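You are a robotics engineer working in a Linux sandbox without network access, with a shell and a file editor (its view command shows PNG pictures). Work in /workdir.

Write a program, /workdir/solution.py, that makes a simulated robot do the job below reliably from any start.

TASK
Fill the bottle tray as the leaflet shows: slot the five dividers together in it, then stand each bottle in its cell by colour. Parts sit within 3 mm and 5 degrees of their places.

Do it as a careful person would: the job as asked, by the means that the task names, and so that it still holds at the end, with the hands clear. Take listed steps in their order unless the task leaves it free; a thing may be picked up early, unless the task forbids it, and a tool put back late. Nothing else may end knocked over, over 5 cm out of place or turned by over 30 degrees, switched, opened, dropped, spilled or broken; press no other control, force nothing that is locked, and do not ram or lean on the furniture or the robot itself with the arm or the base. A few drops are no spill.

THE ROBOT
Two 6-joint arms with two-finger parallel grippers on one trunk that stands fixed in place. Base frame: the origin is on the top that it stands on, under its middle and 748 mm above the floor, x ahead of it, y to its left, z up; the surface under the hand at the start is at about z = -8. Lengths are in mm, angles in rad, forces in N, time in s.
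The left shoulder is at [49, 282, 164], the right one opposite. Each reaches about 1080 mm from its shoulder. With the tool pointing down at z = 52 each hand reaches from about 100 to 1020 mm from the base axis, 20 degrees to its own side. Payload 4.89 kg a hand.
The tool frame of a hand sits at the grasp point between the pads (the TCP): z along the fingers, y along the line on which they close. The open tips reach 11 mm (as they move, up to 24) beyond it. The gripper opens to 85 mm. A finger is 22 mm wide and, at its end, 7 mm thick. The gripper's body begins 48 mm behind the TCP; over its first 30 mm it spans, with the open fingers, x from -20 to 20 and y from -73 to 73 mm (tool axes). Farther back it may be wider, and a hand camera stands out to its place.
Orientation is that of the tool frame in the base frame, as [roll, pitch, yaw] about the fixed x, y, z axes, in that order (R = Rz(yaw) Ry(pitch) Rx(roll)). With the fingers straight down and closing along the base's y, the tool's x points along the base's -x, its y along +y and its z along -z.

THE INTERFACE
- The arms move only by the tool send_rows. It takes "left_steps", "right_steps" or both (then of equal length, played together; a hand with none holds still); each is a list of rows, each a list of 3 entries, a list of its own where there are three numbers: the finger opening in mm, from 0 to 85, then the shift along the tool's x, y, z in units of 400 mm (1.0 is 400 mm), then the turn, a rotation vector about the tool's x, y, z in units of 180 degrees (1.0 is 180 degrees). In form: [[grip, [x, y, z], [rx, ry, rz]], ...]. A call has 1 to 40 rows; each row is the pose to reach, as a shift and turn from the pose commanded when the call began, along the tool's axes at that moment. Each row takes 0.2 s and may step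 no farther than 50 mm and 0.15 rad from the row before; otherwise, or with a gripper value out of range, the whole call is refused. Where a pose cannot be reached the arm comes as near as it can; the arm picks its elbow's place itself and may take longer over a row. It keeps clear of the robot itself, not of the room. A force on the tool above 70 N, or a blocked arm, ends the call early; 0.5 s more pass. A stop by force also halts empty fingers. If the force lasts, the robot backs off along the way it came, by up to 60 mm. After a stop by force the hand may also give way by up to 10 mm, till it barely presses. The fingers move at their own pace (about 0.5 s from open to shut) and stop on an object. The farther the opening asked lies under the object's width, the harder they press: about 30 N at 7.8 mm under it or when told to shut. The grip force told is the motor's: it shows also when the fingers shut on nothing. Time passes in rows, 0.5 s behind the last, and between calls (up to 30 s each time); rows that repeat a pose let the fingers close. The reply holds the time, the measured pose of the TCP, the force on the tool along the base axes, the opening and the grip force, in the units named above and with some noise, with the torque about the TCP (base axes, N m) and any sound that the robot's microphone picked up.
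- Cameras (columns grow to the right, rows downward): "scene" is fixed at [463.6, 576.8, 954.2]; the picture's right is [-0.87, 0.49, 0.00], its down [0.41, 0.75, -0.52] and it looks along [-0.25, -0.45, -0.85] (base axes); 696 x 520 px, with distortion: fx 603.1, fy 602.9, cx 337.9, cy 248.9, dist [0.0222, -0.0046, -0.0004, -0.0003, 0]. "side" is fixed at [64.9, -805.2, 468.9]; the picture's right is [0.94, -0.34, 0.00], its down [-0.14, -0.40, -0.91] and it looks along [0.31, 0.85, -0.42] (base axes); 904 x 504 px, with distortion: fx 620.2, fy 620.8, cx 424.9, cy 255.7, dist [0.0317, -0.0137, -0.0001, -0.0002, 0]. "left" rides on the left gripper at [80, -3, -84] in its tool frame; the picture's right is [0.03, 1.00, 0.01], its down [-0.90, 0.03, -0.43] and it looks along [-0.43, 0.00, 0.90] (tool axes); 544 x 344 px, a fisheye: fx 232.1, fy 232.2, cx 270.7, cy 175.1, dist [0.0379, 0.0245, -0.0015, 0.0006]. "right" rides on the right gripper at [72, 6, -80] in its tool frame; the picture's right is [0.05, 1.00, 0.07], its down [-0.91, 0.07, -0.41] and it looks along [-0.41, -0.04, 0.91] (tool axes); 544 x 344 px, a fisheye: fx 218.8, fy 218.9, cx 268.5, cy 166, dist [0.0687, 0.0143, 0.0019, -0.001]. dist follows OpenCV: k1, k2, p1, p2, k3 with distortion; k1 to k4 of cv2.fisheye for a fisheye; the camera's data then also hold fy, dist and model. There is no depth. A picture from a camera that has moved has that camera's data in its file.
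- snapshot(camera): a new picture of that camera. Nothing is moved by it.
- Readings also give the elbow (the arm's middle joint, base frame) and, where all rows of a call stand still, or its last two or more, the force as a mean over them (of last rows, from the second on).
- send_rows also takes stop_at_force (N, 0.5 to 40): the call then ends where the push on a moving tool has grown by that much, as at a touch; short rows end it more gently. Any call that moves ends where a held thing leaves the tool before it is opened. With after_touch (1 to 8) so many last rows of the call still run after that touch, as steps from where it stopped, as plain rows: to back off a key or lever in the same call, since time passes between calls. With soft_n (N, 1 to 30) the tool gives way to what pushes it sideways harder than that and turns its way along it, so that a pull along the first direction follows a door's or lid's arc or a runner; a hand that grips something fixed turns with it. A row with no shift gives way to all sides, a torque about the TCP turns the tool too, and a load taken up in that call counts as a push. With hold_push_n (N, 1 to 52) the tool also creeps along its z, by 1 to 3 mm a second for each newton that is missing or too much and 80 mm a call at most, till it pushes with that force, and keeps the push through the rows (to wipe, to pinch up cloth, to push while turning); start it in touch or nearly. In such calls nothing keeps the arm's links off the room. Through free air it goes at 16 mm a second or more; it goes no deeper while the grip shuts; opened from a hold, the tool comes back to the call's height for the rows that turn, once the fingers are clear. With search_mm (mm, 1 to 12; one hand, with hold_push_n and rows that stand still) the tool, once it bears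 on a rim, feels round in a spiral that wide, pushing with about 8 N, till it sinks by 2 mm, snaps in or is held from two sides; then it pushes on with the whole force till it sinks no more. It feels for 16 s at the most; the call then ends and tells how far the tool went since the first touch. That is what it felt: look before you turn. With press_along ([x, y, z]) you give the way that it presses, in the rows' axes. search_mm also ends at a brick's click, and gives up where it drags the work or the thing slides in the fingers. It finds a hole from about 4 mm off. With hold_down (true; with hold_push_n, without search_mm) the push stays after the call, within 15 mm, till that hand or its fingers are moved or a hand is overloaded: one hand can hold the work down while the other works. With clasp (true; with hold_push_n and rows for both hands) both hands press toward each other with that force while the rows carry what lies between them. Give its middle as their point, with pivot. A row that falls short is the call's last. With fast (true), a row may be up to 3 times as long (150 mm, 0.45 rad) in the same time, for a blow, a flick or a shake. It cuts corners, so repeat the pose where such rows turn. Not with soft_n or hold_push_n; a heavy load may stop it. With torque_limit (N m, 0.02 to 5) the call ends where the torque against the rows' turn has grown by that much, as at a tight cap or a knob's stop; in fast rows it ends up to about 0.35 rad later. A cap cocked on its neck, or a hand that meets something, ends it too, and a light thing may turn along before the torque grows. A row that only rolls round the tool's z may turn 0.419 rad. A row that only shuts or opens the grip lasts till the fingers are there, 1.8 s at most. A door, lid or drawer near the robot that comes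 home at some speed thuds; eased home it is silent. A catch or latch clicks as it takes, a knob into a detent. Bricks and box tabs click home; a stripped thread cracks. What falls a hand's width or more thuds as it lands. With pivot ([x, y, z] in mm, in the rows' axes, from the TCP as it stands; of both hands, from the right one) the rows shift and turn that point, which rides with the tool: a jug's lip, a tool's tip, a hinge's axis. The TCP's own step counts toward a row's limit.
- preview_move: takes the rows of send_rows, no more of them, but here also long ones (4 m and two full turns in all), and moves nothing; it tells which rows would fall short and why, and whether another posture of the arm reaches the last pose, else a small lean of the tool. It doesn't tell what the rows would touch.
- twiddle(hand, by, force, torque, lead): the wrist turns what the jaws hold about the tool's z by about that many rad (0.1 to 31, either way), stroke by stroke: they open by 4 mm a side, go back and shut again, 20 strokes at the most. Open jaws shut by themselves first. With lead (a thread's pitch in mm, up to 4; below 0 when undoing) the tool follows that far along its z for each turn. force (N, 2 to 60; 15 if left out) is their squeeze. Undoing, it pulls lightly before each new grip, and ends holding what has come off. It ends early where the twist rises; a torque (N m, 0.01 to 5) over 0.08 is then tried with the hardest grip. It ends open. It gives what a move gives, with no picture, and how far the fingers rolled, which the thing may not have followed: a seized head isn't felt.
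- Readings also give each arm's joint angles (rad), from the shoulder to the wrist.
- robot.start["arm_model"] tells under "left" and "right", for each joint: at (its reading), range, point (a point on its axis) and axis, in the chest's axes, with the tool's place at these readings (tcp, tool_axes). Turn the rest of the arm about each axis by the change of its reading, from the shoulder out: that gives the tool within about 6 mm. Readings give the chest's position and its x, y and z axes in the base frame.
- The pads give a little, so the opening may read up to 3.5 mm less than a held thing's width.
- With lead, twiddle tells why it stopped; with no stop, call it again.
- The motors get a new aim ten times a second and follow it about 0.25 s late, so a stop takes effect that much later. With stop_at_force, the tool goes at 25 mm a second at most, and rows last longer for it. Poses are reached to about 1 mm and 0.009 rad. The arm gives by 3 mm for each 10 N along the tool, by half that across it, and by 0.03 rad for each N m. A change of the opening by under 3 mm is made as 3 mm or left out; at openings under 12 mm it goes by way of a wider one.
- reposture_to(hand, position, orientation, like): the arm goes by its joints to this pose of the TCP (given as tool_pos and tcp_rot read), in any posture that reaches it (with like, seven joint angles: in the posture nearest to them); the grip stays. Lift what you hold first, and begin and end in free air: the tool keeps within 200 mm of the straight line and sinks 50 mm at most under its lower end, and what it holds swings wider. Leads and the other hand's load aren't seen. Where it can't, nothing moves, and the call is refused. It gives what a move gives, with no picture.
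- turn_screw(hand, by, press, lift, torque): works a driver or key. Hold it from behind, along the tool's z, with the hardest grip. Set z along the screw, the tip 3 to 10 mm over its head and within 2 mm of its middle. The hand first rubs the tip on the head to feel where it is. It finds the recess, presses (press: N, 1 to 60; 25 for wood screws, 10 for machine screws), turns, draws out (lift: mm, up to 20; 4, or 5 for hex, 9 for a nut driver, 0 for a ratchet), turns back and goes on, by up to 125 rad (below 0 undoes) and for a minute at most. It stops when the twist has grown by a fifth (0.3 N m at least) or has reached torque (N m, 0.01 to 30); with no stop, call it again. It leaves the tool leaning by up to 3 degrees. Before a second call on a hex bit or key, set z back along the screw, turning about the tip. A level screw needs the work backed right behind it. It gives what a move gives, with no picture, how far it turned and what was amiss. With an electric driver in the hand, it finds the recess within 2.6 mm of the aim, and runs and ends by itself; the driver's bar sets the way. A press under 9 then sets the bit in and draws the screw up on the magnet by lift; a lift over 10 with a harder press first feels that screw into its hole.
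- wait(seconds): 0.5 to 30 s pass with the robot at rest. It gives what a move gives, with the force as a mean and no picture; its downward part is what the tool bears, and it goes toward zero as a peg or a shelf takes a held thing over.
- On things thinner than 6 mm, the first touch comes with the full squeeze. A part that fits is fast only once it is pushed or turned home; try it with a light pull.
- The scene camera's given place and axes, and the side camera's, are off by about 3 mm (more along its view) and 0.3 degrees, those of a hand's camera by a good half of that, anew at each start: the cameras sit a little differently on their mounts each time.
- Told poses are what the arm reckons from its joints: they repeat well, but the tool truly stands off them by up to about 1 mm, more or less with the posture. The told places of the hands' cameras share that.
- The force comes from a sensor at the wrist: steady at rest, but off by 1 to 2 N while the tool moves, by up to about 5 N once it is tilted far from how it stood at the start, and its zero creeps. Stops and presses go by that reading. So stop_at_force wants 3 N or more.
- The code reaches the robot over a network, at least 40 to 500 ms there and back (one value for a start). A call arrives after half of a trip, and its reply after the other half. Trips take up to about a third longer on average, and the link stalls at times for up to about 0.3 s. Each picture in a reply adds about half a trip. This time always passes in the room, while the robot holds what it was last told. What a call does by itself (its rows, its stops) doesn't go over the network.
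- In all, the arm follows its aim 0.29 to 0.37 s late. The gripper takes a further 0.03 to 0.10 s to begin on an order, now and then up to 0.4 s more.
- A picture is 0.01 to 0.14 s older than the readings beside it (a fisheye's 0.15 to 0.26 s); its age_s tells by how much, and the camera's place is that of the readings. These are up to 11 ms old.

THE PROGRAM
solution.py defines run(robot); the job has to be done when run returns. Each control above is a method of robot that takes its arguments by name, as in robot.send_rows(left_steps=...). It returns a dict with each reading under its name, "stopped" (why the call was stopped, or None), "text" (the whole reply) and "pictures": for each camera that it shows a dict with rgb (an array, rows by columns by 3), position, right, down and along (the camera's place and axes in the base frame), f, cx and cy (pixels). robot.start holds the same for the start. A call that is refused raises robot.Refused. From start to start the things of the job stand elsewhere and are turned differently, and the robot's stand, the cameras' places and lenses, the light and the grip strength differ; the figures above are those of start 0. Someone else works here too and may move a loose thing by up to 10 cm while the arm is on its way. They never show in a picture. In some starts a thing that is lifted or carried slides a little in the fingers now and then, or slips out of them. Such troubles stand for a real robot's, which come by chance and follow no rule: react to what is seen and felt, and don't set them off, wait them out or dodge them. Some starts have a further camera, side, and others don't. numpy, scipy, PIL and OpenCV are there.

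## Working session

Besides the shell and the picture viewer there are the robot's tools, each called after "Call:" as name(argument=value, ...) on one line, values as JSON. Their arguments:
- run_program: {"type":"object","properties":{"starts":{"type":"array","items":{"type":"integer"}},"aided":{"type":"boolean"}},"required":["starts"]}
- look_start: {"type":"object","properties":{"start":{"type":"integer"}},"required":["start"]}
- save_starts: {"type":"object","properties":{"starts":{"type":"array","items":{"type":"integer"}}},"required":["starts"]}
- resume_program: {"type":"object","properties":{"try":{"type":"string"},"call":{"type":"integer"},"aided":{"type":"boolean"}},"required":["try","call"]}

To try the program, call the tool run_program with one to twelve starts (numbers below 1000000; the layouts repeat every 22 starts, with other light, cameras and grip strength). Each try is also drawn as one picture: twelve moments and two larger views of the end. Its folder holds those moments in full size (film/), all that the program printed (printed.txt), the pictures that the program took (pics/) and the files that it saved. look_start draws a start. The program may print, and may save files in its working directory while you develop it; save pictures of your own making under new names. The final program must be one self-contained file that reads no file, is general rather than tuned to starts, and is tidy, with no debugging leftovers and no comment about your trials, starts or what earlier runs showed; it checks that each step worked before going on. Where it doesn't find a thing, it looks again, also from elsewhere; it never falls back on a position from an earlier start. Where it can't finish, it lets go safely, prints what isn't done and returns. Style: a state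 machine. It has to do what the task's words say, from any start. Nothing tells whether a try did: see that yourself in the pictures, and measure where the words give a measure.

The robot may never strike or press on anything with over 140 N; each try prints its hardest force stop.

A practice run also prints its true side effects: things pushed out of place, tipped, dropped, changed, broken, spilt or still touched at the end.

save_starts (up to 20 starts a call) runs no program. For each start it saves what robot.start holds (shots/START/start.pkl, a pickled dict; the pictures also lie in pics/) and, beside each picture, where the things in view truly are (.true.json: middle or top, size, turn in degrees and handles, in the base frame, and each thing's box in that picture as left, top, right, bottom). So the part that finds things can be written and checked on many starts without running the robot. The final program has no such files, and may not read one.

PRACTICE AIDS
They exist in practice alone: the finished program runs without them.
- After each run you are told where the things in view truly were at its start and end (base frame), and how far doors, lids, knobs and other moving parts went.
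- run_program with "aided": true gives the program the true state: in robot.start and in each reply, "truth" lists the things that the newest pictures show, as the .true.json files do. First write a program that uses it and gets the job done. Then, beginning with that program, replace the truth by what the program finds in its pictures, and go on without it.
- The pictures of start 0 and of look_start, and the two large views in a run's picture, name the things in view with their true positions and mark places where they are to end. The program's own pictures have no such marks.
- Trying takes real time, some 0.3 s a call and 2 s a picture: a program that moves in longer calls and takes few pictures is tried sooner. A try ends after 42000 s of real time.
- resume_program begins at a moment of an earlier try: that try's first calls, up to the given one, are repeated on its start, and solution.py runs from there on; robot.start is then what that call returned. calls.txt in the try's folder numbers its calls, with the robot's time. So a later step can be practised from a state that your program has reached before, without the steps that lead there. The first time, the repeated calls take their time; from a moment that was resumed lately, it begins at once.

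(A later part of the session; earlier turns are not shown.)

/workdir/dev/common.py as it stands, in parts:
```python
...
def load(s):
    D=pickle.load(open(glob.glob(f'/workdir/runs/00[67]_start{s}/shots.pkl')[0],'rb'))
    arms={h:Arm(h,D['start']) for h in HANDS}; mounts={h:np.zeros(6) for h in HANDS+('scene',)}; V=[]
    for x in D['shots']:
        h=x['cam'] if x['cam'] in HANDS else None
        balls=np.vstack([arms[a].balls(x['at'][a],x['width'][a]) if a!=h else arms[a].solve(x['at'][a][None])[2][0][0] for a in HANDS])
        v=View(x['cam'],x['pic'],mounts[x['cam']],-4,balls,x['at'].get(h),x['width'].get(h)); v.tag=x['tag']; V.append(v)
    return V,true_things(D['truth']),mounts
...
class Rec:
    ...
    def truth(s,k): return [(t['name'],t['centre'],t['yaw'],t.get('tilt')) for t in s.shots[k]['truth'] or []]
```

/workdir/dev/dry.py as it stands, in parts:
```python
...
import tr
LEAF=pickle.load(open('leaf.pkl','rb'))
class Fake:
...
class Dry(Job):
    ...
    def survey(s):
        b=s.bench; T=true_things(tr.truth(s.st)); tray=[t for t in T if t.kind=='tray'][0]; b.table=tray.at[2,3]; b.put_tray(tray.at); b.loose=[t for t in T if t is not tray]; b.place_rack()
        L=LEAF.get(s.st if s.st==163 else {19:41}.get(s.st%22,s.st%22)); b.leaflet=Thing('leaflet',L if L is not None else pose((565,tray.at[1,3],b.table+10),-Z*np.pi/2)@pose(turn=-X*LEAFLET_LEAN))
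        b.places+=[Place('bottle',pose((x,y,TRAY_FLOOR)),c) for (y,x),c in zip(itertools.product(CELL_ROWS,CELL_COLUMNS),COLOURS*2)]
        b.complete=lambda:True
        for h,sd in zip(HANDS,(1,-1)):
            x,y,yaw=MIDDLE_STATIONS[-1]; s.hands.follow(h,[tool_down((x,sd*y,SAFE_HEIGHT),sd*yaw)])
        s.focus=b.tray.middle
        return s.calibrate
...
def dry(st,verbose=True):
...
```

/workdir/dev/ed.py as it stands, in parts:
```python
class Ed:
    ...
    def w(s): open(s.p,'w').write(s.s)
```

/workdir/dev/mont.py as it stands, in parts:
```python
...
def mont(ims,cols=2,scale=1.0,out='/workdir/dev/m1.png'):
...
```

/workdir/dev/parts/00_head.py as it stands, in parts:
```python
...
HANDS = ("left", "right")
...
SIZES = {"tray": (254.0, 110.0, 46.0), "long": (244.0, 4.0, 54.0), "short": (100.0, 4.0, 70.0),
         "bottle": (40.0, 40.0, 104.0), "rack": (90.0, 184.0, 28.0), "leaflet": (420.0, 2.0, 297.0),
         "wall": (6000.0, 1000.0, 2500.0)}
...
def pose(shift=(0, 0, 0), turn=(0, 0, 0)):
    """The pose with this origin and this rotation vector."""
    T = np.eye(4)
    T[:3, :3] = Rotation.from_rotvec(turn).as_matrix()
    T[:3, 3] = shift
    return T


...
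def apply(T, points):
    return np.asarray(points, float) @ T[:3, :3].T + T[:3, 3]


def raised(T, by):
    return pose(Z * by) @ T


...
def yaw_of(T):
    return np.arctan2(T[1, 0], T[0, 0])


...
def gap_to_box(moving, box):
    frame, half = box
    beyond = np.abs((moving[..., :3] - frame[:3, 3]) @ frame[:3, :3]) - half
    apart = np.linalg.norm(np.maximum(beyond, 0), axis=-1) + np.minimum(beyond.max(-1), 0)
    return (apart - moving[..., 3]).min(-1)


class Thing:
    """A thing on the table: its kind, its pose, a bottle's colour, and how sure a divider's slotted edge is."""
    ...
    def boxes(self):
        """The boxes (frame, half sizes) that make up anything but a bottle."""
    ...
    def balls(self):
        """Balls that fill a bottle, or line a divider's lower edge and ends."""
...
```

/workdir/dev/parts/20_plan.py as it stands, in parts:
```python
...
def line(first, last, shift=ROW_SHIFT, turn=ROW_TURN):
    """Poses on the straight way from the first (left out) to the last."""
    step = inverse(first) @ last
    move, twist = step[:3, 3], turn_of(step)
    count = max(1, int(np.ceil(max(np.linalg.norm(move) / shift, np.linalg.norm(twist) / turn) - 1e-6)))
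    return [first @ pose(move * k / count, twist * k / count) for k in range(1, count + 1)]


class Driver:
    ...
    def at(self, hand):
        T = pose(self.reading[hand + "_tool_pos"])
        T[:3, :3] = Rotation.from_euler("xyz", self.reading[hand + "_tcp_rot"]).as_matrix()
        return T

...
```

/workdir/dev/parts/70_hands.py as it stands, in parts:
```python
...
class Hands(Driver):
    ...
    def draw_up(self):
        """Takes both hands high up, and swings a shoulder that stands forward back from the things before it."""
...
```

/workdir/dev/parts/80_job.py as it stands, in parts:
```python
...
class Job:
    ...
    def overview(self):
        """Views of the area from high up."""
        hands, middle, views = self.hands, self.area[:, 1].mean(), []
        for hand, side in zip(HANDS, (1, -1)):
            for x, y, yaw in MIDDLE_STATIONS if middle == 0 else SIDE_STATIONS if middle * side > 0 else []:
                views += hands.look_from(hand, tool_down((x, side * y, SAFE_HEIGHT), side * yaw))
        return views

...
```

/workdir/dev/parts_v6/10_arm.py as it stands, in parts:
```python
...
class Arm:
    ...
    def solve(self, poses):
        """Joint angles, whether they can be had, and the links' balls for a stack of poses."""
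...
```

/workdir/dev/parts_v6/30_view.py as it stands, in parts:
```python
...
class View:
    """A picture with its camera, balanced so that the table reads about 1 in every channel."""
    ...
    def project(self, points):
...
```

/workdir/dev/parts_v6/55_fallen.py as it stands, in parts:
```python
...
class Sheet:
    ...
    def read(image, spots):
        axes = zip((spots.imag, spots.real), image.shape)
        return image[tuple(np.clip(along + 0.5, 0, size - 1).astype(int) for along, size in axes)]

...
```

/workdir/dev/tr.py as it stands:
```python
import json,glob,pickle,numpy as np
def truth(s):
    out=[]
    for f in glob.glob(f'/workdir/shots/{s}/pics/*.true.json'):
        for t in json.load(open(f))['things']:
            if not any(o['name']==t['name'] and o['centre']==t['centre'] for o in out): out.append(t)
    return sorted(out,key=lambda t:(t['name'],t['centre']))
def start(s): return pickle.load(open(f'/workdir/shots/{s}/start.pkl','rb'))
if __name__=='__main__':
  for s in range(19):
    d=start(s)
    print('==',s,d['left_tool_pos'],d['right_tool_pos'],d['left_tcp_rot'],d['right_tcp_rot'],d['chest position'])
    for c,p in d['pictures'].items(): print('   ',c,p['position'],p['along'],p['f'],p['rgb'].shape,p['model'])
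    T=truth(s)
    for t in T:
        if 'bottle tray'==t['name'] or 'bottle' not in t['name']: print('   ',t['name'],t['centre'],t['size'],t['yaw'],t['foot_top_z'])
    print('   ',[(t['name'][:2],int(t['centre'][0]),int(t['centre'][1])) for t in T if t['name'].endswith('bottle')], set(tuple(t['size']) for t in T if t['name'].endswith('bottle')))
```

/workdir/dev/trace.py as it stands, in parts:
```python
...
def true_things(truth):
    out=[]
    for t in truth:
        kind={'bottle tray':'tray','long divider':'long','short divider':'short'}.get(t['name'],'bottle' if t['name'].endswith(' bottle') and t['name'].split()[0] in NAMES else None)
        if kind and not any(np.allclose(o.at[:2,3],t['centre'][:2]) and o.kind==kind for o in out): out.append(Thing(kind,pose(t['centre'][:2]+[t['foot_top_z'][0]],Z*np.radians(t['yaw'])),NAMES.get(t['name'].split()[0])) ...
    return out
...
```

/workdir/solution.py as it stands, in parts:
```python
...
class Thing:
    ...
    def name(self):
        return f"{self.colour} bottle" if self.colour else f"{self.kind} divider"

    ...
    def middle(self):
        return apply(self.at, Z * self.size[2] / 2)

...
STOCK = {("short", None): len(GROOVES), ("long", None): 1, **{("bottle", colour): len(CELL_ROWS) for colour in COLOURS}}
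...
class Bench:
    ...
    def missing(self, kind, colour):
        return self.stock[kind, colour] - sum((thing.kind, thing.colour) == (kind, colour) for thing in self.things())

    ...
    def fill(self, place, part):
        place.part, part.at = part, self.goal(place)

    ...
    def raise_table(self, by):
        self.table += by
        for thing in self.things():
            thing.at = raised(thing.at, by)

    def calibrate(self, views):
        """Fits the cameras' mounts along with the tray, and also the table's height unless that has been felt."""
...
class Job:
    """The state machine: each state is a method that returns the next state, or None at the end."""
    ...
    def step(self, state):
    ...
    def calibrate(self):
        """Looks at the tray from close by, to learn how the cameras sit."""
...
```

```bash
cd /workdir/dev; python - <<'E'
from ed import Ed
Ed('parts/50_find.py').r('''Thing("wall", walls[np.argmax(scores)])''','''Thing("wall", walls[np.argmax(scores)] @ pose(Y * SIZES["wall"][1] / 2))''').w()
E
sh build.sh final; python wall5.py | grep gap; cat common.py | head -20
python - <<'E'
s=open('/workdir/dev/dry.py').read()
s=s.replace("LEAF=pickle.load(open('leaf.pkl','rb'))","WALLS={st%22:v for st,v in pickle.load(open('walls.pkl','rb')).items()}")
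i=s.index("        L=LEAF.get"); j=s.index("\n",i)
s=s[:i]+"        t0,L,Wl=WALLS[s.st%22]; b.leaflet=Thing('leaflet',raised(L,b.table-t0)); b.wall=Thing('wall',raised(Wl,b.table-t0))"+s[j:]
open('/workdir/dev/dry.py','w').write(s)
E
cat > wall6.py <<'E'
from dry import *
import os
res=[]
for st in sorted(map(int,os.listdir('../shots'))):
    j=Dry(st); H=j.hands; wall=Thing('wall',WALLS[st%22][2]).boxes()[0]; lf=Thing('leaflet',WALLS[st%22][1]).boxes()[0]
    g=lambda h,T:[gap_to_box(H.arms[h].balls(T,85),b) for b in (wall,lf)]
    g0=np.min([g(h,H.at(h)) for h in HANDS],0); gs=[]; f=H.follow
    def fol(h,way,**k):
        ps=[H.aim[h]]
        for T in way: ps+=line(ps[-1],T,25)
        gs.extend(g(h,T) for T in ps); return f(h,way,**k)
    H.follow=fol; H.draw_up(); g1=np.min(gs,0); gs.clear()
    mid=1100 if st%22==9 else 0; j.area=np.array([(-60,mid-640),(760,mid+640)]); j.overview(); g2=np.min(gs,0)
    res.append((min(g1[0],g2[0]),st,st%22,g0.round(),g1.round(),g2.round()))
for r in sorted(res)[:12]: print(r[1:])
print('leaflet'); 
for r in sorted(res,key=lambda r:min(r[4][1],r[5][1]))[:6]: print(r[1:])
E
timeout 500 python wall6.py
```

```text
2443 solution.py
   gap at the stop 3.0218831557912154
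import sys,glob,pickle,time
sys.path.insert(0,'/workdir/dev')
from mont import mont
exec(compile(''.join(open(f).read() for f in sorted(glob.glob('/workdir/dev/parts/*.py'))),'/workdir/dev/all.py','exec'))
open('/workdir/dev/all.py','w').write(''.join(open(f).read() for f in sorted(glob.glob('/workdir/dev/parts/*.py'))))
np.set_printoptions(precision=2,suppress=True,linewidth=200)
NAMES={'floor':'red','lemon':'yellow','pine':'green','rinse':'blue','silver':'white'}
def true_things(truth):
    out=[]
    for t in truth:
        kind={'bottle tray':'tray','long divider':'long','short divider':'short'}.get(t['name'],'bottle' if t['name'].endswith(' bottle') and t['name'].split()[0] in NAMES else None)
        if kind: out.append(Thing(kind,pose(t['centre'][:2]+[t['foot_top_z'][0]],Z*np.radians(t['yaw'])),NAMES.get(t['name'].split()[0])))
    return out
def load(s):
    D=pickle.load(open(glob.glob(f'/workdir/runs/00[67]_start{s}/shots.pkl')[0],'rb'))
    arms={h:Arm(h,D['start']) for h in HANDS}; mounts={h:np.zeros(6) for h in HANDS+('scene',)}; V=[]
    for x in D['shots']:
        h=x['cam'] if x['cam'] in HANDS else None
        balls=np.vstack([arms[a].balls(x['at'][a],x['width'][a]) if a!=h else arms[a].solve(x['at'][a][None])[2][0][0] for a in HANDS])
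        v=View(x['cam'],x['pic'],mounts[x['cam']],-4,balls,x['at'].get(h),x['width'].get(h)); v.tag=x['tag']; V.append(v)
(478, 16, array([-18.,  69.]), array([-18.,  69.]), array([ 62., 119.]))
(1, 1, array([-17.,  14.]), array([-17.,  14.]), array([32., 96.]))
(313, 5, array([-12.,  18.]), array([-12.,  18.]), array([-12.,  94.]))
(311, 3, array([-12.,  13.]), array([-12.,  13.]), array([ 1., 97.]))
(15, 15, array([-8., 24.]), array([-8., 24.]), array([47., 92.]))
(325, 17, array([-4., 90.]), array([-4., 90.]), array([ -4., 152.]))
(16, 16, array([ -3., 123.]), array([ -3., 123.]), array([ -3., 140.]))
(352, 0, array([ 1., 21.]), array([ 1., 21.]), array([ 64., 109.]))
(342, 12, array([  3., 111.]), array([  3., 111.]), array([  3., 171.]))
(151, 19, array([7., 8.]), array([7., 8.]), array([33., 93.]))
(63, 19, array([ 8., 48.]), array([ 8., 48.]), array([23., 93.]))
(332, 2, array([12., 53.]), array([12., 53.]), array([ 32., 108.]))
leaflet
(151, 19, array([7., 8.]), array([7., 8.]), array([33., 93.]))
(340, 10, array([33., 12.]), array([33., 12.]), array([ 61., 104.]))
(311, 3, array([-12.,  13.]), array([-12.,  13.]), array([ 1., 97.]))
(1, 1, array([-17.,  14.]), array([-17.,  14.]), array([32., 96.]))
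(313, 5, array([-12.,  18.]), array([-12.,  18.]), array([-12.,  94.]))
(239, 19, array([32., 21.]), array([32., 21.]), array([54., 98.]))
```

```bash
cd /workdir/dev; cat > wall7.py <<'E'
from dry import *
ims=[]
for st in (478,1,313,311,15,325):
    j=Dry(st); H=j.hands; wall=Thing('wall',WALLS[st%22][2]).boxes()[0]
    for h in HANDS:
        B=H.arms[h].balls(H.at(h),85); g=gap_to_box(B[:,None],wall); k=np.argsort(g)[:3]
        if g.min()<10: print(st,h,H.at(h)[:3,3],round(yaw_of(H.at(h)),2),H.arms[h].solve(H.at(h)[None])[0][0],np.delete(j.hands.reading[h+'_joint angles'],2),k,g[k].round(),B[k[0]])
    s=tr.start(st)
    for c in ('scene',):
        v=View(c,s['pictures'][c],np.zeros(6),-5,np.zeros((0,4))); im=np.ascontiguousarray(s['pictures'][c]['rgb'][...,::-1])
        for p in v.project(apply(WALLS[st%22][2],[(x,-500,0) for x in range(-700,700,30)])): cv2.circle(im,tuple(int(q) for q in np.clip(p,-5,5000)),2,(0,0,255),-1)
        ims.append(cv2.resize(im,(600,int(600*im.shape[0]/im.shape[1]))))
mont(ims,3)
E
python wall7.py
```

```text
478 right [ 580.4 -349.4  296.2] 3.14 [-0.12  0.04  1.66  1.7   1.57 -0.12] [-0.12  0.04  1.66  1.7   1.57 -0.12] [44 39 38] [-18.   9.   9.] [ 622.4  -349.63  398.2    28.  ]
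1 left [687.4 355.8 276.3] 3.14 [-0.11  0.3   1.4   1.7   1.57 -0.11] [-0.11  0.3   1.4   1.7   1.57 -0.11] [44 39 38] [-17.  10.  10.] [729.4  355.67 378.3   28.  ]
313 left [640.7  91.7 287.6] 3.14 [0.31 0.39 1.25 1.64 1.57 0.31] [0.31 0.39 1.25 1.64 1.57 0.31] [44 39 38] [-12.  13.  13.] [682.7   91.74 389.6   28.  ]
311 left [664.8 182.3 244.4] -3.14 [0.17 0.36 1.4  1.77 1.57 0.17] [0.17 0.36 1.4  1.76 1.57 0.17] [44 38 39] [-12.  15.  15.] [706.6  182.15 346.48  28.  ]
15 right [ 655.9 -283.4  283.7] 3.14 [0.   0.26 1.44 1.69 1.57 0.01] [0.01 0.26 1.44 1.7  1.57 0.  ] [44 39 38] [-8. 19. 19.] [ 698.1  -283.38  385.62   28.  ]
325 right [ 674.6 -410.   268.3] -3.14 [-0.2   0.27  1.46  1.73  1.57 -0.2 ] [-0.2   0.27  1.46  1.73  1.57 -0.2 ] [44 39 38] [-4. 23. 23.] [ 716.6  -410.04  370.3    28.  ]
```

View /workdir/dev/m1.png

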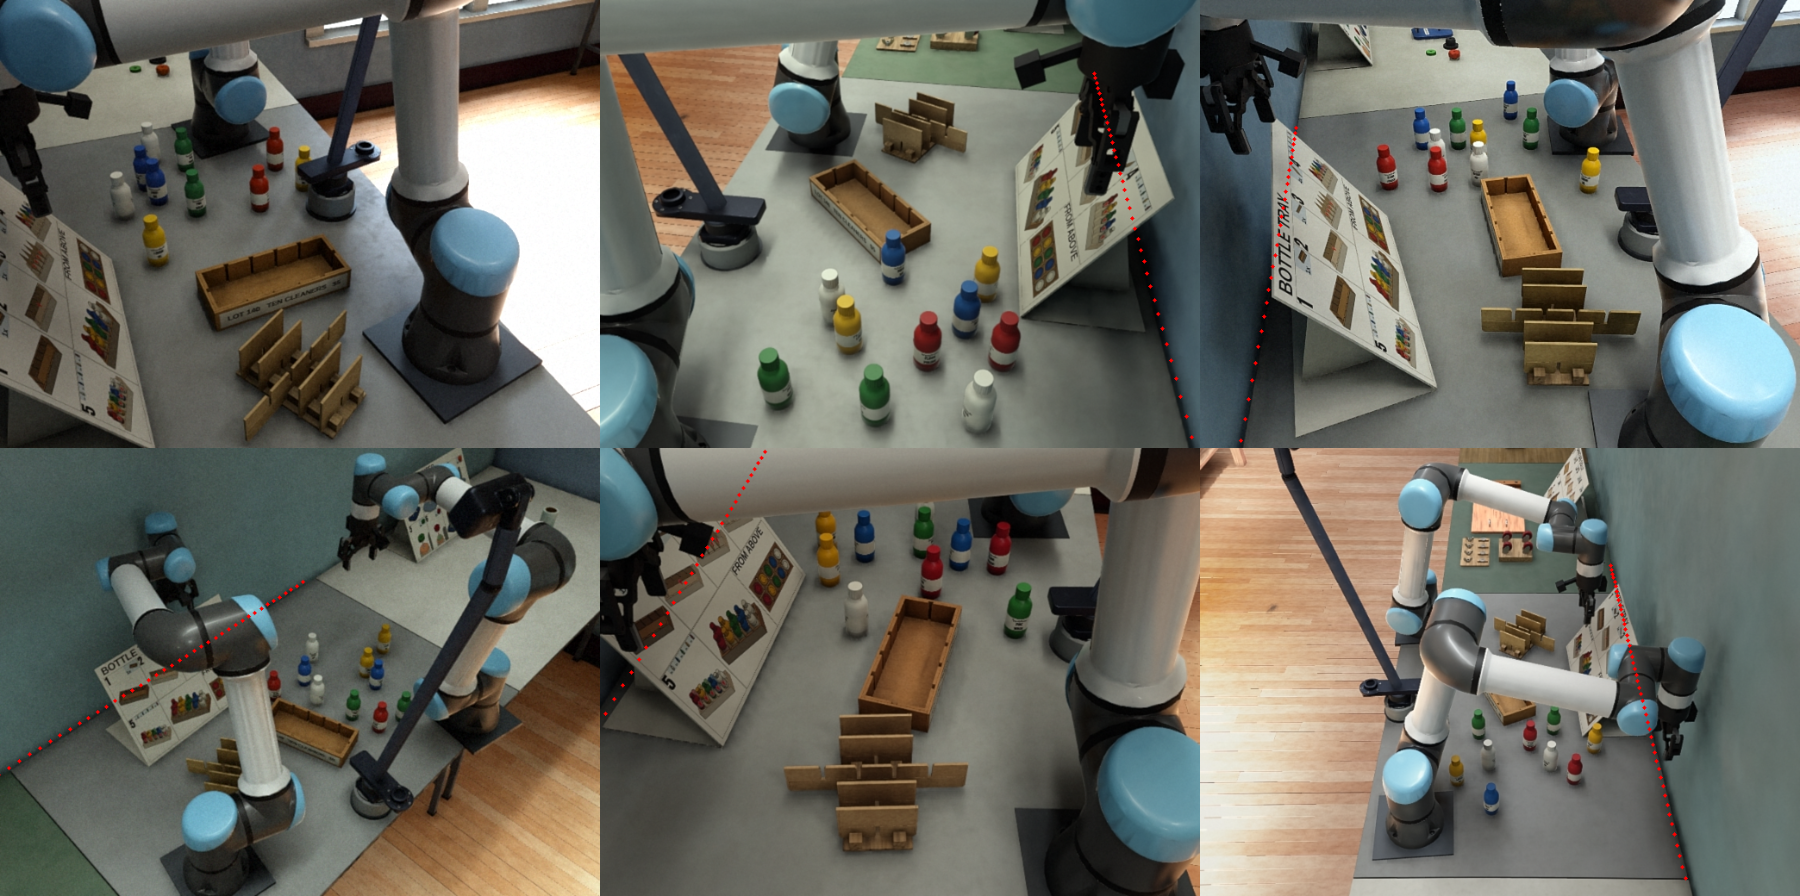

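```bash
cd /workdir/dev; cp final_044.py ../solution.py; (timeout 560 python dry.py 0 1 2 3 4 5 6 7 8 9 10 > d1.txt 2>&1 & timeout 560 python dry.py 11 12 13 14 15 16 17 18 41 20 21 471 > d2.txt 2>&1; wait); cat d1.txt d2.txt
```

```text
The tray is filled.
0 GR sL11 sR sL sL bR11 bR bR bR bR bR bL bR bR bR t=506 cpu 6 worst 0.7
The tray is filled.
1 GL sL sL sL sL bR6 bR bR bR bR bR bR bR bR- bR t=551 cpu 10 worst 3.4
The tray is filled.
2 GL sL sL sL sL bR11 bR6 bR bR bR bR bR bR bR bL t=501 cpu 12 worst 4.9
The tray is filled.
3 GL sR sL sL sL bR6 bR bR bR bR bR bR bR bR bL t=498 cpu 4 worst 0.3
The tray is filled.
4 GL sL sL sL sL bR6 bR bR bR bR bR bL bR bR bL t=557 cpu 5 worst 0.7
The tray is filled.
5 GR sR11 sL11 sL sL bR6 bR bR bR bR bR bR bR bR bR t=536 cpu 5 worst 0.3
The tray is filled.
6 GL sL sL sL sL bR16 bR bR bR bR bR bR bR bR bR t=516 cpu 6 worst 0.7
The tray is filled.
7 GL sL sL sL sL bR11 bR bR bR bR bR bR bR bR bR t=532 cpu 6 worst 0.8
The tray is filled.
8 GL sL sL sL sL bR11 bR bR bR bR bR bR bR bR bL t=523 cpu 5 worst 0.7
The tray is filled.
9 RACK0.4/31 GL13- sL- sL6- sL11- sL16- bL- bL- bL- bL- bL- bL- bL- bL- bL- bL- t=458 cpu 3 worst 0.6
The tray is filled.
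10 GL sL sL sL sL bR bR bR bR bL bR bR bR bR bR t=538 cpu 6 worst 0.8
The tray is filled.
11 GL sR sL sL sL bR6 bR bR bR bR bR bR bR bL bR t=505 cpu 5 worst 0.3
Not in place: yellow bottle
12 GL sL sL sL sL bR bR bR bR bR bR bR bR bR t=490 cpu 8 worst 0.9
The tray is filled.
13 GL sL sL sL sL bL bR11 bR bR bR bR bR bR bR bR t=494 cpu 6 worst 0.8
The tray is filled.
14 GL sL sL sL sL bR bR bR bR bR bR bR bR bR bR t=527 cpu 5 worst 0.7
The tray is filled.
15 GL sL sL sL sL bR bR bR bR bR bR bR bR bR bR t=517 cpu 5 worst 0.7
The tray is filled.
16 GR sL sL6 sL sL bR6 bR bR- bR bR bR bR bR bR bR t=594 cpu 19 worst 3.3
The tray is filled.
17 GL sL sL sL sL bR6 bR bR bR bR bR bR bR bR bR t=502 cpu 5 worst 0.7
The tray is filled.
18 GL sR sR sL sL bR bR bR bR bR bR bR bR bR bR t=503 cpu 6 worst 0.8
The tray is filled.
41 GR sL11d sR sL sL bR bR bR bR bR bR bR bR bR- bL t=519 cpu 12 worst 2.9
The tray is filled.
20 GL sL6 sL sL sL bR6 bR6 bR bR bR bR bR bR bR bR t=493 cpu 4 worst 0.3
The tray is filled.
21 GL sL sL sL sL bR6 bR bR bR bR bR bR bR bR bR t=501 cpu 5 worst 0.9
The tray is filled.
471 RACK0.4/31 GL13- sL6- sL6- sL11- sL16- bL- bL- bL- bL- bL- bL- bL- bL- bL- bL- t=460 cpu 3 worst 0.7
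```

```bash
cd /workdir/dev; python - <<'E'
from dry import *
print('bottles listed as truth at start 12:',sorted(t.colour for t in true_things(tr.truth(12)) if t.colour))
E
cat > mid.py <<'E'


def run(robot):
    robot.start['pictures'] = {c: robot.snapshot(camera=c)['pictures'][c] for c in ('scene', 'side', 'left', 'right')}
    job = Job(robot); b, H = job.bench, job.hands
    job.survey()
    for k, place in enumerate(b.places[:9]):
        b.fill(place, Thing(place.wants.kind, np.eye(4), place.wants.colour))
    b.rack = Thing('rack', pose((313, 385, b.table), Z * np.radians(-22)))
    b.raise_table(-3 - b.table); b.table_felt = True
    state = job.calibrate; out = []
    while state:
        n = state.__name__; state = job.step(state)
        gap = min(gap_to_box(H.balls(h), b.wall.boxes()[0]) for h in HANDS)
        if n in ('approach', 'hand_over', 'search', 'drag', 'release'): out.append('%s@%d(wall %d)' % (n, H.reading['time_s'], gap))
    print(' '.join(out))
E
cat parts/*.py mid.py > ../solution.py
```

```text
bottles listed as truth at start 12: ['blue', 'blue', 'green', 'green', 'red', 'red', 'white', 'white', 'yellow']
```

Call:
resume_program(try="044_start488", call=456, aided=false)

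```text
start 488: the program ran to its end; ended at 2023 s after 573 calls; force stops 0; side effects: none; picture: runs/046_start488/film.png
truly, at the start (base frame, mm): bottle tray middle [280.0, 155.0, 20.0], turned 154.0 degrees; long divider middle [313.0, 385.0, 32.0], turned -22.0 degrees; short divider middle [340.0, 451.0, 40.0], turned 158.0 degrees; short divider middle [327.0, 418.0, 40.0], turned 158.0 degrees; short divider middle [300.0, 351.0, 40.0], turned 158.0 degrees; short divider middle [286.0, 318.0, 40.0], turned -21.0 degrees; floor polish bottle middle [368.0, -230.0, 49.0], turned -10.0 degrees; floor polish bottle middle [216.0, 28.0, 49.0], turned 61.0 degrees; lemon oil bottle middle [193.0, -46.0, 49.0], turned -103.0 degrees; lemon oil bottle middle [443.0, 29.0, 49.0], turned -154.0 degrees; pine wash bottle middle [421.0, -72.0, 49.0], turned 1.0 degrees; rinse aid bottle middle [171.0, -291.0, 49.0], turned -66.0 degrees; rinse aid bottle middle [189.0, -149.0, 49.0], turned -11.0 degrees; silver dip bottle middle [321.0, -30.0, 49.0], turned 9.0 degrees; silver dip bottle middle [368.0, -155.0, 49.0], turned 134.0 degrees; leaflet middle [595.0, 150.0, 130.0], turned -95.0 degrees
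truly, at the end (base frame, mm): bottle tray middle [281.0, 155.0, 20.0], turned 154.0 degrees; long divider middle [281.0, 155.0, 28.0], turned -26.0 degrees; short divider middle [345.0, 123.0, 36.0], turned 64.0 degrees; short divider middle [302.0, 144.0, 36.0], turned 64.0 degrees; short divider middle [259.0, 166.0, 36.0], turned 64.0 degrees; short divider middle [216.0, 187.0, 36.0], turned -116.0 degrees; floor polish bottle middle [205.0, 219.0, 53.0], turned 55.0 degrees; floor polish bottle middle [185.0, 175.0, 53.0], turned 79.0 degrees; lemon oil bottle middle [249.0, 197.0, 53.0], turned -107.0 degrees; lemon oil bottle middle [228.0, 153.0, 53.0], turned -158.0 degrees; pine wash bottle middle [270.0, 132.0, 53.0], turned 20.0 degrees; pine wash bottle middle [291.0, 176.0, 53.0], turned 129.0 degrees; rinse aid bottle middle [336.0, 154.0, 53.0], turned -24.0 degrees; rinse aid bottle middle [313.0, 112.0, 53.0], turned 8.0 degrees; silver dip bottle middle [357.0, 90.0, 53.0], turned 5.0 degrees; silver dip bottle middle [379.0, 134.0, 53.0], turned -161.0 degrees
The tray is filled.
An arm has pressed on something with up to 60 N.
search@1017(wall 263) search@1176(wall 191) search@1302(wall 191) search@1475(wall 191) search@1603(wall 265) approach@1640(wall 43) release@1689(wall 273) approach@1697(wall 408) release@1743(wall 301) approach@1756(wall 266) release@1799(wall 444) approach@1807(wall 318) release@1848(wall 272) approach@1859(wall 220) release@1909(wall 329) approach@1924(wall 262) release@1943(wall 262) approach@1951(wall 207) release@1993(wall 420)
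```

```bash
cd /workdir/dev; python - <<'E'
s=open('mid.py').read()
s=s[:s.index("    state = job.calibrate")]+"    job.calibrate()\n    print({k: b.missing(*k) for k in STOCK}, [(p.name, p.middle.round().tolist()) for p in b.loose])\n"
open('mid2.py','w').write(s)
E
cat parts/*.py mid2.py > ../solution.py
```

```text
(no output)
```

Call:
resume_program(try="044_start488", call=456, aided=false)

```text
start 488: the program ran to its end; ended at 992 s after 54 calls; force stops 0; side effects: none; picture: runs/047_start488/film.png
truly, at the start (base frame, mm): bottle tray middle [280.0, 155.0, 20.0], turned 154.0 degrees; long divider middle [313.0, 385.0, 32.0], turned -22.0 degrees; short divider middle [340.0, 451.0, 40.0], turned 158.0 degrees; short divider middle [327.0, 418.0, 40.0], turned 158.0 degrees; short divider middle [300.0, 351.0, 40.0], turned 158.0 degrees; short divider middle [286.0, 318.0, 40.0], turned -21.0 degrees; floor polish bottle middle [368.0, -230.0, 49.0], turned -10.0 degrees; floor polish bottle middle [216.0, 28.0, 49.0], turned 61.0 degrees; lemon oil bottle middle [193.0, -46.0, 49.0], turned -103.0 degrees; lemon oil bottle middle [443.0, 29.0, 49.0], turned -154.0 degrees; pine wash bottle middle [421.0, -72.0, 49.0], turned 1.0 degrees; rinse aid bottle middle [171.0, -291.0, 49.0], turned -66.0 degrees; rinse aid bottle middle [189.0, -149.0, 49.0], turned -11.0 degrees; silver dip bottle middle [321.0, -30.0, 49.0], turned 9.0 degrees; silver dip bottle middle [368.0, -155.0, 49.0], turned 134.0 degrees; leaflet middle [595.0, 150.0, 130.0], turned -95.0 degrees
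truly, at the end (base frame, mm): bottle tray middle [281.0, 155.0, 20.0], turned 154.0 degrees; long divider middle [281.0, 155.0, 28.0], turned -26.0 degrees; short divider middle [345.0, 123.0, 36.0], turned 64.0 degrees; short divider middle [302.0, 144.0, 36.0], turned 64.0 degrees; short divider middle [259.0, 165.0, 36.0], turned 64.0 degrees; short divider middle [216.0, 187.0, 36.0], turned -116.0 degrees; floor polish bottle middle [205.0, 219.0, 53.0], turned 55.0 degrees; floor polish bottle middle [216.0, 28.0, 49.0], turned 61.0 degrees; lemon oil bottle middle [249.0, 197.0, 53.0], turned -107.0 degrees; lemon oil bottle middle [443.0, 29.0, 49.0], turned -154.0 degrees; pine wash bottle middle [421.0, -72.0, 49.0], turned 1.0 degrees; pine wash bottle middle [291.0, 176.0, 53.0], turned 129.0 degrees; rinse aid bottle middle [336.0, 154.0, 53.0], turned -24.0 degrees; rinse aid bottle middle [189.0, -149.0, 49.0], turned -11.0 degrees; silver dip bottle middle [321.0, -30.0, 49.0], turned 9.0 degrees; silver dip bottle middle [444.0, -151.0, 17.0], turned 93.0 degrees
{('short', None): 0, ('long', None): 0, ('bottle', 'red'): 0, ('bottle', 'yellow'): 0, ('bottle', 'green'): 0, ('bottle', 'blue'): 0, ('bottle', 'white'): 1} [('red bottle', [216.0, 28.0, 49.0]), ('white bottle', [321.0, -30.0, 49.0]), ('blue bottle', [189.0, -149.0, 49.0]), ('yellow bottle', [442.0, 29.0, 49.0]), ('green bottle', [421.0, -72.0, 49.0])]
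```

```bash
cd /workdir/dev; python - <<'E'
s=open('mid.py').read()
s=s[:s.index("    state = job.calibrate")]+'''    state = job.calibrate; last = None
    while state and state != job.grasp:
        n = state.__name__; state = job.step(state)
        now = ([(k[1] or k[0], b.missing(*k)) for k in STOCK if b.missing(*k)], [(p.name[:5], *p.middle.round().astype(int).tolist()) for p in b.loose], sum(bool(p.part) for p in b.places))
        print(n, int(H.reading['time_s']), job.searches, now if now != last else '', [(l.name[:5], *l.middle.round().astype(int).tolist()) for l in job.leads] if n == 'search' else ''); last = now
'''
open('mid2.py','w').write(s)
E
cat parts/*.py mid2.py > ../solution.py; cat parts/55_fallen.py
```

```text
# ---------------------------------------------------------------------------- finding what has fallen

FALLEN_DOUBT = {"bottle": (2, 2, 3, 0.04, 0.04, 0), "short": (2.5, 2, 2.5, 0.05, 0.03, 0.03),
                "long": (3, 2, 2, 0.06, 0.015, 0.015)}
BOTTLE_PROFILE = [(19, 0), (20, 32), (20, 65), (12, 81), (12, 104)]


class Sheet:
    """A view as it falls on the table's plane, a pixel to the mm: where edges run, and where a colour shows."""

    def __init__(self, view, area, table, colour):
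        self.eye, self.table, self.corner = view.frame[:3, 3], table, area[0] - 120
        xs, ys = np.meshgrid(*(np.arange(low, high + 120) for low, high in zip(self.corner, area[1])))
        points = np.stack([xs, ys, np.full(xs.shape, table)], -1)
        pixels = view.project(points)
        self.shown = cv2.erode(view.shows(points, pixels).astype(np.float32), np.ones((7, 7)), borderValue=0)
        self.image = cv2.GaussianBlur(view.sample(view.rgb, pixels), (0, 0), 0.8)
        slope = (cv2.Scharr(self.image, -1, 1, 0) + 1j * cv2.Scharr(self.image, -1, 0, 1)) / 32
        doubled = ndimage.gaussian_filter((slope ** 2).sum(-1) / (self.image.max(-1) + 0.3) ** 2, 1.0)
        self.edges = self.shown * doubled / (np.abs(doubled) + 1e-9) * np.tanh(np.sqrt(np.abs(doubled)) / 0.04)
        self.unlike = self.shown * (1 - cv2.blur(likeness(self.image, colour), (5, 5)))

    def spots(self, points):
        """Where points fall on the sheet, as complex numbers."""
        rays = points - self.eye
        flat = self.eye[:2] - self.corner + rays[..., :2] * (self.table - self.eye[2]) / np.minimum(rays[..., 2:], -1)
        return flat[..., 0] + 1j * flat[..., 1]

    @staticmethod
    def read(image, spots):
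        axes = zip((spots.imag, spots.real), image.shape)
        return image[tuple(np.clip(along + 0.5, 0, size - 1).astype(int) for along, size in axes)]

    def straight_edges(self):
        """The rays to both ends of the longest straight edges that have the colour beside them."""
        found = [cv2.createLineSegmentDetector().detect(np.clip(self.image @ mix, 0, 255).astype(np.uint8))[0]
                 for mix in (np.array([50, 50, 50]), np.array([300, 0, -250]))]
        ends = np.vstack([np.zeros((0, 2, 2))] + [lines.reshape(-1, 2, 2) for lines in found if lines is not None]) @ [1, 1j]
        middles, spans = ends.mean(1), ends[:, 1] - ends[:, 0]
        beside = [self.read(self.shown - self.unlike, middles + side * 4j * spans / np.abs(spans)) for side in (-1, 1)]
        lengths = np.abs(spans) * (np.maximum(*beside) > 0.5)
        ends = ends[np.argsort(-lengths)[:min(90, (lengths > 28).sum())]]
        return unit(np.stack([ends.real + self.corner[0], ends.imag + self.corner[1], 0 * ends.real + self.table], -1) - self.eye)

    def edge_scores(self, starts, ends, count):
        """How well an edge shows between these points, on average over so many samples."""
        starts, ends = self.spots(starts), self.spots(ends)
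        samples = starts[..., None] + (ends - starts)[..., None] * (np.arange(count) + 0.5) / count
        return -(self.read(self.edges, samples).mean(-1) * np.exp(-2j * np.angle(ends - starts))).real


def depth_in(things, points):
    """How deep points lie in any of the things; outside them, it is below 0."""
    balls = np.concatenate([points, 0 * points[..., :1]], -1)[..., None, :]
    gaps = [gap_to_box(balls, box) for thing in things if thing.kind != "bottle" for box in thing.boxes()]
    return -np.min(gaps + [gap_to_balls(balls, thing.balls()) for thing in things if thing.kind == "bottle"], axis=0)


def edges_in_space(sheets, area, table, others):
    """Straight edges that two views agree on and that belong to no known thing: their two ends, the clearest first."""
    found = [np.zeros((0, 2, 3))]
    for (a, rays_a), (b, rays_b) in itertools.combinations([(sheet.eye, sheet.straight_edges()) for sheet in sheets], 2):
        normal_a, normal_b = (unit(np.cross(rays[:, 0], rays[:, 1])) for rays in (rays_a, rays_b))
        i, j = np.nonzero(np.abs(normal_a @ normal_b.T) < 0.985)
        from_a, from_b = (eye + rays * ((normals @ (other - eye))[:, None] / (dot(rays, normals[:, None]) + 1e-9))[..., None]
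                          for eye, other, rays, normals in ((a, b, rays_a[i], normal_b[j]), (b, a, rays_b[j], normal_a[i])))
        apart = np.minimum(*(np.linalg.norm(from_a - ends, axis=-1).sum(1) for ends in (from_b, from_b[:, ::-1])))
        within = ((from_a > [*area[0], table - 4]) & (from_a < [*area[1], table + 135])).all(axis=(1, 2))
        found.append(from_a[within & (apart < 0.45 * np.linalg.norm(from_a[:, 0] - from_a[:, 1], axis=1))])
    ends = np.vstack(found)
    ends = ends[np.median(depth_in(others, chain(ends[:, 0], ends[:, 1], 0, 5)[..., :3]), axis=1) < -3]
    scores = np.mean([sheet.edge_scores(ends[:, 0], ends[:, 1], 8) for sheet in sheets], axis=0)
    order = np.argsort(-scores * np.linalg.norm(ends[:, 0] - ends[:, 1], axis=1) ** 0.3)
    return ends[distinct(order, ends.mean(1), 6, 60)]


def distinct(order, features, apart, most):
    """The first so many indices in the order whose features lie that far apart."""
    kept = []
    for k in order:
        if len(kept) < most and (np.linalg.norm(features[kept] - features[k], axis=-1) > apart).all():
            kept.append(k)
    return kept


def stacked(middles, turns):
    poses = np.tile(np.eye(4), (len(middles), 1, 1))
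    poses[:, :3, :3], poses[:, :3, 3] = turns, middles
    return poses


def divider_guesses(size, edges):
    """Poses of a divider's middle that have one of its sides along one of the edges."""
    guesses = [np.zeros((0, 4, 4))]
    for (a, b), (side, other) in itertools.product(edges, ((0, 2), (2, 0))):
        along, spare = unit(b - a), size[side] - np.linalg.norm(b - a)
        across = Rotation.from_rotvec(np.radians(np.arange(0, 360, 8))[:, None] * along).apply(unit(np.cross(along, Z)))
        x, z = np.broadcast_arrays(*((across, along) if side else (along, across)))
        for shift in (-spare / 2, spare / 2) if spare > -8 else ():
            guesses.append(stacked((a + b) / 2 + shift * along + across * size[other] / 2, np.stack([x, np.cross(z, x), z], -1)))
    return np.vstack(guesses)


def bottle_guesses(sheets, area, table, chance):
    """Poses of a bottle's middle, lying on the table or anyhow above it, with its shoulder on its colour."""
    count = 400000
    lying = np.arange(count) % 3 > 0
    spots = chance.uniform(*area, (count, 2))
    shoulders = np.column_stack([spots, table + BOTTLE_RADIUS + ~lying * chance.uniform(0, 100, count)])
    unlike = [sheet.read(sheet.unlike + 0.4 * (1 - sheet.shown), sheet.spots(shoulders)) for sheet in sheets]
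    kept = np.flatnonzero(np.mean(unlike, axis=0) < 0.3)
    kept = np.resize(kept, 60000 * bool(len(kept)))
    bearings = chance.uniform(0, 2 * np.pi, len(kept))
    angles = np.column_stack([bearings, np.arccos(~lying[kept] * chance.uniform(-1, 1, len(kept)))])
    turns = Rotation.from_euler("ZY", angles).as_matrix() if len(kept) else np.zeros((0, 3, 3))
    return stacked(shoulders[kept] - 14 * turns[..., 2], turns)


def rough_scores(part, poses, sheets):
    """How well the part's outline and colour show, for each of these poses of its middle."""
    half = part.size[::2] / 2
    if part.kind == "bottle":
        outline = np.array(BOTTLE_PROFILE + [(-x, z) for x, z in BOTTLE_PROFILE[::-1]]) - [0, half[1]]
        inside = np.array([(0, 8), (-11, 60), (11, 60), (0, 76), (0, 95)]) - [0, half[1]]
    else:
        outline = half * [(-1, -1), (1, -1), (1, 1), (-1, 1)]
        inside = np.sign(outline) * (half - 9)
    weights = np.linalg.norm(outline - np.roll(outline, -1, 0), axis=1) ** 0.5
    middles, ups = poses[:, None, :3, 3], poses[:, None, :3, 2]
    total = 0
    for sheet in sheets:
        sides = unit(np.cross(ups, middles - sheet.eye)) if part.kind == "bottle" else poses[:, None, :3, 0]
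        corners, inner = (middles + flat[:, :1] * sides + flat[:, 1:] * ups for flat in (outline, inside))
        total = total + sheet.edge_scores(corners, np.roll(corners, -1, 1), 24 // len(outline)) @ weights / weights.sum()
        total = total - 0.6 * sheet.read(sheet.unlike, sheet.spots(inner)).mean(1)
    return total / len(sheets)


def clearest(views, area, table):
    """The five views that show the area in most detail."""
    points = np.array([(x, y, table) for x, y in itertools.product(*np.linspace(*area, 6).T)])
    detail = lambda view: np.mean(view.shows(points) * view.lens["f"] / np.linalg.norm(points - view.frame[:3, 3], axis=1))
    return sorted(views, key=lambda view: -detail(view) * (1 if view.hand else 0.7))[:5]


def slot_evidence(part, views, others):
    """How much more a divider's slots show where they should than they do by its opposite edge."""
    _, thickness, height = part.size
    depths, evidence = np.arange(5, SLOT_DEPTH - 3, 3), 0.0
    own, opposite = (height - depths, depths) if part.kind == "long" else (depths, height - depths)
    for view, slot, (sign, heights) in itertools.product(views, SLOTS[part.kind], ((1, own), (-1, opposite))):
        eye = apply(inverse(part.at), view.frame[:3, 3]) - (slot, 0, heights.mean())
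        points = apply(part.at, [[(slot + x, np.sign(eye[1]) * thickness / 2, z) for x in range(-9, 10)] for z in heights])
        seen = view.sees(points.reshape(-1, 3), *screens(part, others)).reshape(len(heights), -1).all(1)
        if seen.sum() > 2 and abs(unit(eye)[1]) > 0.25:
            pixels = view.project(points[seen])
            colours = view.sample(view.rgb, pixels).mean(0)
            ridge = dot(colours[6:-6] - colours[:-12], colours[6:-6] - colours[12:]).max()
            contrast = np.sqrt(max(ridge, 0)) / (np.linalg.norm(colours.mean(0)) + 0.1)
            detail = min(np.linalg.norm(pixels[0, 0] - pixels[0, -1]) / 18, 1)
            evidence += sign * seen.mean() * detail * np.clip(contrast / 0.1 - 1, -1, 1)
    return evidence


def find_fallen(part, views, area, table, others):
    """Fits of the part in whatever way it may lie in the area, the best first."""
    chance = np.random.default_rng(0)
    views = clearest(views, area, table)
    sheets = [Sheet(view, area, table, part.colour or "card") for view in views]
    centre = Z * part.size[2] / 2
    if part.kind == "bottle":
        poses, core = bottle_guesses(sheets, area, table, chance), np.outer([-34, -12, 12, 40], Z)
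    else:
        poses = divider_guesses(part.size, edges_in_space(sheets, area, table, others))
        core = part.size * list(itertools.product((-0.45, -0.15, 0.15, 0.45), [0], (-0.42, 0, 0.42)))

    def ranked(poses, most):
        """The best of the poses that are clear of the table and of the known things."""
        points = carried(poses, np.pad(core, ((0, 0), (0, 1))))[..., :3]
        sunk = np.maximum(depth_in(others, points), table - points[..., 2] - 4) + 12 * (part.kind == "bottle")
        clear = ((sunk > -1.5).mean(1) < 0.4) & (sunk.max(1) < 5)
        poses, points = poses[clear], points[clear]
        order = np.argsort(-rough_scores(part, poses, sheets))[:600]
        marks = points[:, [0, -1]] if part.kind == "bottle" else np.stack([points.min(1), points.max(1)], 1)
        return poses[distinct(order, marks.reshape(-1, 6), 10, most)]

    poses = ranked(poses, 40)
    for scale in np.geomspace(5, 0.8, 9) if len(poses) else ():
        steps = scale * chance.normal(size=(40, 6)) * (np.arange(40) > 0)[:, None]
        turns = steps[:, 3:] * 1.5 / [part.size[2], part.size.max(), part.size.max()]
        trials = poses[:, None] @ stacked(0.7 * steps[:, :3], Rotation.from_rotvec(turns).as_matrix())
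        scores = rough_scores(part, trials.reshape(-1, 4, 4), sheets).reshape(len(poses), -1)
        poses = trials[np.arange(len(poses)), scores.argmax(1)]
    pivots = [centre] + [Z * 36] * (part.kind == "bottle")
    turns = [np.eye(4)] + [pose(pivot, X * np.pi) @ pose(-pivot) for pivot in pivots]
    guesses = [Thing(part.kind, at @ pose(-centre) @ turn, part.colour) for at in ranked(poses, 6) for turn in turns]
    guesses += [guess for guess in find_standing(part.kind, views, area, table)
                if guess.colour == part.colour and len(ranked(guess.at[None] @ pose(centre), 1))][:3]
    fits = [Fit(guess, views, others, FALLEN_DOUBT[part.kind], centre, reach=7) for guess in guesses]
    return sorted((fit for fit in fits if len(ranked(fit.thing.at[None] @ pose(centre), 1))), key=lambda fit: -fit.merit)
```

Call:
resume_program(try="044_start488", call=456, aided=false)

```text
start 488: the program ran to its end; ended at 1154 s after 137 calls; force stops 0; side effects: none; picture: runs/048_start488/film.png
truly, at the start (base frame, mm): bottle tray middle [280.0, 155.0, 20.0], turned 154.0 degrees; long divider middle [313.0, 385.0, 32.0], turned -22.0 degrees; short divider middle [340.0, 451.0, 40.0], turned 158.0 degrees; short divider middle [327.0, 418.0, 40.0], turned 158.0 degrees; short divider middle [300.0, 351.0, 40.0], turned 158.0 degrees; short divider middle [286.0, 318.0, 40.0], turned -21.0 degrees; floor polish bottle middle [368.0, -230.0, 49.0], turned -10.0 degrees; floor polish bottle middle [216.0, 28.0, 49.0], turned 61.0 degrees; lemon oil bottle middle [193.0, -46.0, 49.0], turned -103.0 degrees; lemon oil bottle middle [443.0, 29.0, 49.0], turned -154.0 degrees; pine wash bottle middle [421.0, -72.0, 49.0], turned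 1.0 degrees; rinse aid bottle middle [171.0, -291.0, 49.0], turned -66.0 degrees; rinse aid bottle middle [189.0, -149.0, 49.0], turned -11.0 degrees; silver dip bottle middle [321.0, -30.0, 49.0], turned 9.0 degrees; silver dip bottle middle [368.0, -155.0, 49.0], turned 134.0 degrees; leaflet middle [595.0, 150.0, 130.0], turned -95.0 degrees
truly, at the end (base frame, mm): bottle tray middle [281.0, 155.0, 20.0], turned 154.0 degrees; long divider middle [281.0, 155.0, 28.0], turned -26.0 degrees; short divider middle [345.0, 123.0, 36.0], turned 64.0 degrees; short divider middle [302.0, 144.0, 36.0], turned 64.0 degrees; short divider middle [259.0, 165.0, 36.0], turned 64.0 degrees; short divider middle [216.0, 187.0, 36.0], turned -116.0 degrees; floor polish bottle middle [205.0, 219.0, 53.0], turned 55.0 degrees; floor polish bottle middle [216.0, 28.0, 49.0], turned 61.0 degrees; lemon oil bottle middle [249.0, 197.0, 53.0], turned -107.0 degrees; lemon oil bottle middle [443.0, 29.0, 49.0], turned -154.0 degrees; pine wash bottle middle [421.0, -72.0, 49.0], turned 1.0 degrees; pine wash bottle middle [291.0, 176.0, 53.0], turned 129.0 degrees; rinse aid bottle middle [336.0, 154.0, 53.0], turned -24.0 degrees; rinse aid bottle middle [189.0, -149.0, 49.0], turned -11.0 degrees; silver dip bottle middle [321.0, -30.0, 49.0], turned 9.0 degrees; silver dip bottle middle [444.0, -151.0, 17.0], turned 93.0 degrees
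calibrate 989 0 ([('yellow', -1), ('white', 1)], [('blue ', 189, -149, 49), ('red b', 216, 28, 49), ('white', 321, -30, 49), ('yello', 442, 29, 49), ('green', 421, -72, 49), ('yello', 519, 36, 49)], 9) 
choose 989 0  
search 1017 1 ([('yellow', -1), ('white', 1)], [('blue ', 189, -149, 49), ('red b', 216, 28, 49), ('white', 321, -30, 49), ('yello', 443, 29, 49), ('green', 421, -72, 49), ('yello', 518, 42, 49)], 9) [('white', 445, -18, 50)]
examine 1054 1 ([('yellow', -1)], [('blue ', 189, -149, 49), ('red b', 216, 28, 49), ('white', 321, -30, 49), ('yello', 443, 29, 49), ('green', 421, -72, 49), ('yello', 518, 42, 49), ('white', 443, -151, 18)], 9) 
examine 1054 1  
choose 1054 1  
search 1126 2 ([], [('blue ', 189, -149, 49), ('red b', 216, 28, 49), ('white', 321, -30, 49), ('yello', 443, 29, 49), ('green', 421, -72, 49), ('white', 443, -151, 18)], 9) []
examine 1126 2  
choose 1126 0  
inspect 1146 0  
choose 1146 0 ([], [('blue ', 189, -149, 49), ('red b', 216, 28, 49), ('white', 321, -30, 49), ('white', 443, -151, 18), ('green', 421, -72, 49), ('yello', 443, 29, 49)], 9) 
approach 1152 0 ([], [('blue ', 189, -149, 49), ('red b', 216, 28, 49), ('white', 322, -31, 49), ('white', 443, -151, 18), ('green', 421, -72, 49), ('yello', 443, 29, 49)], 9)
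```

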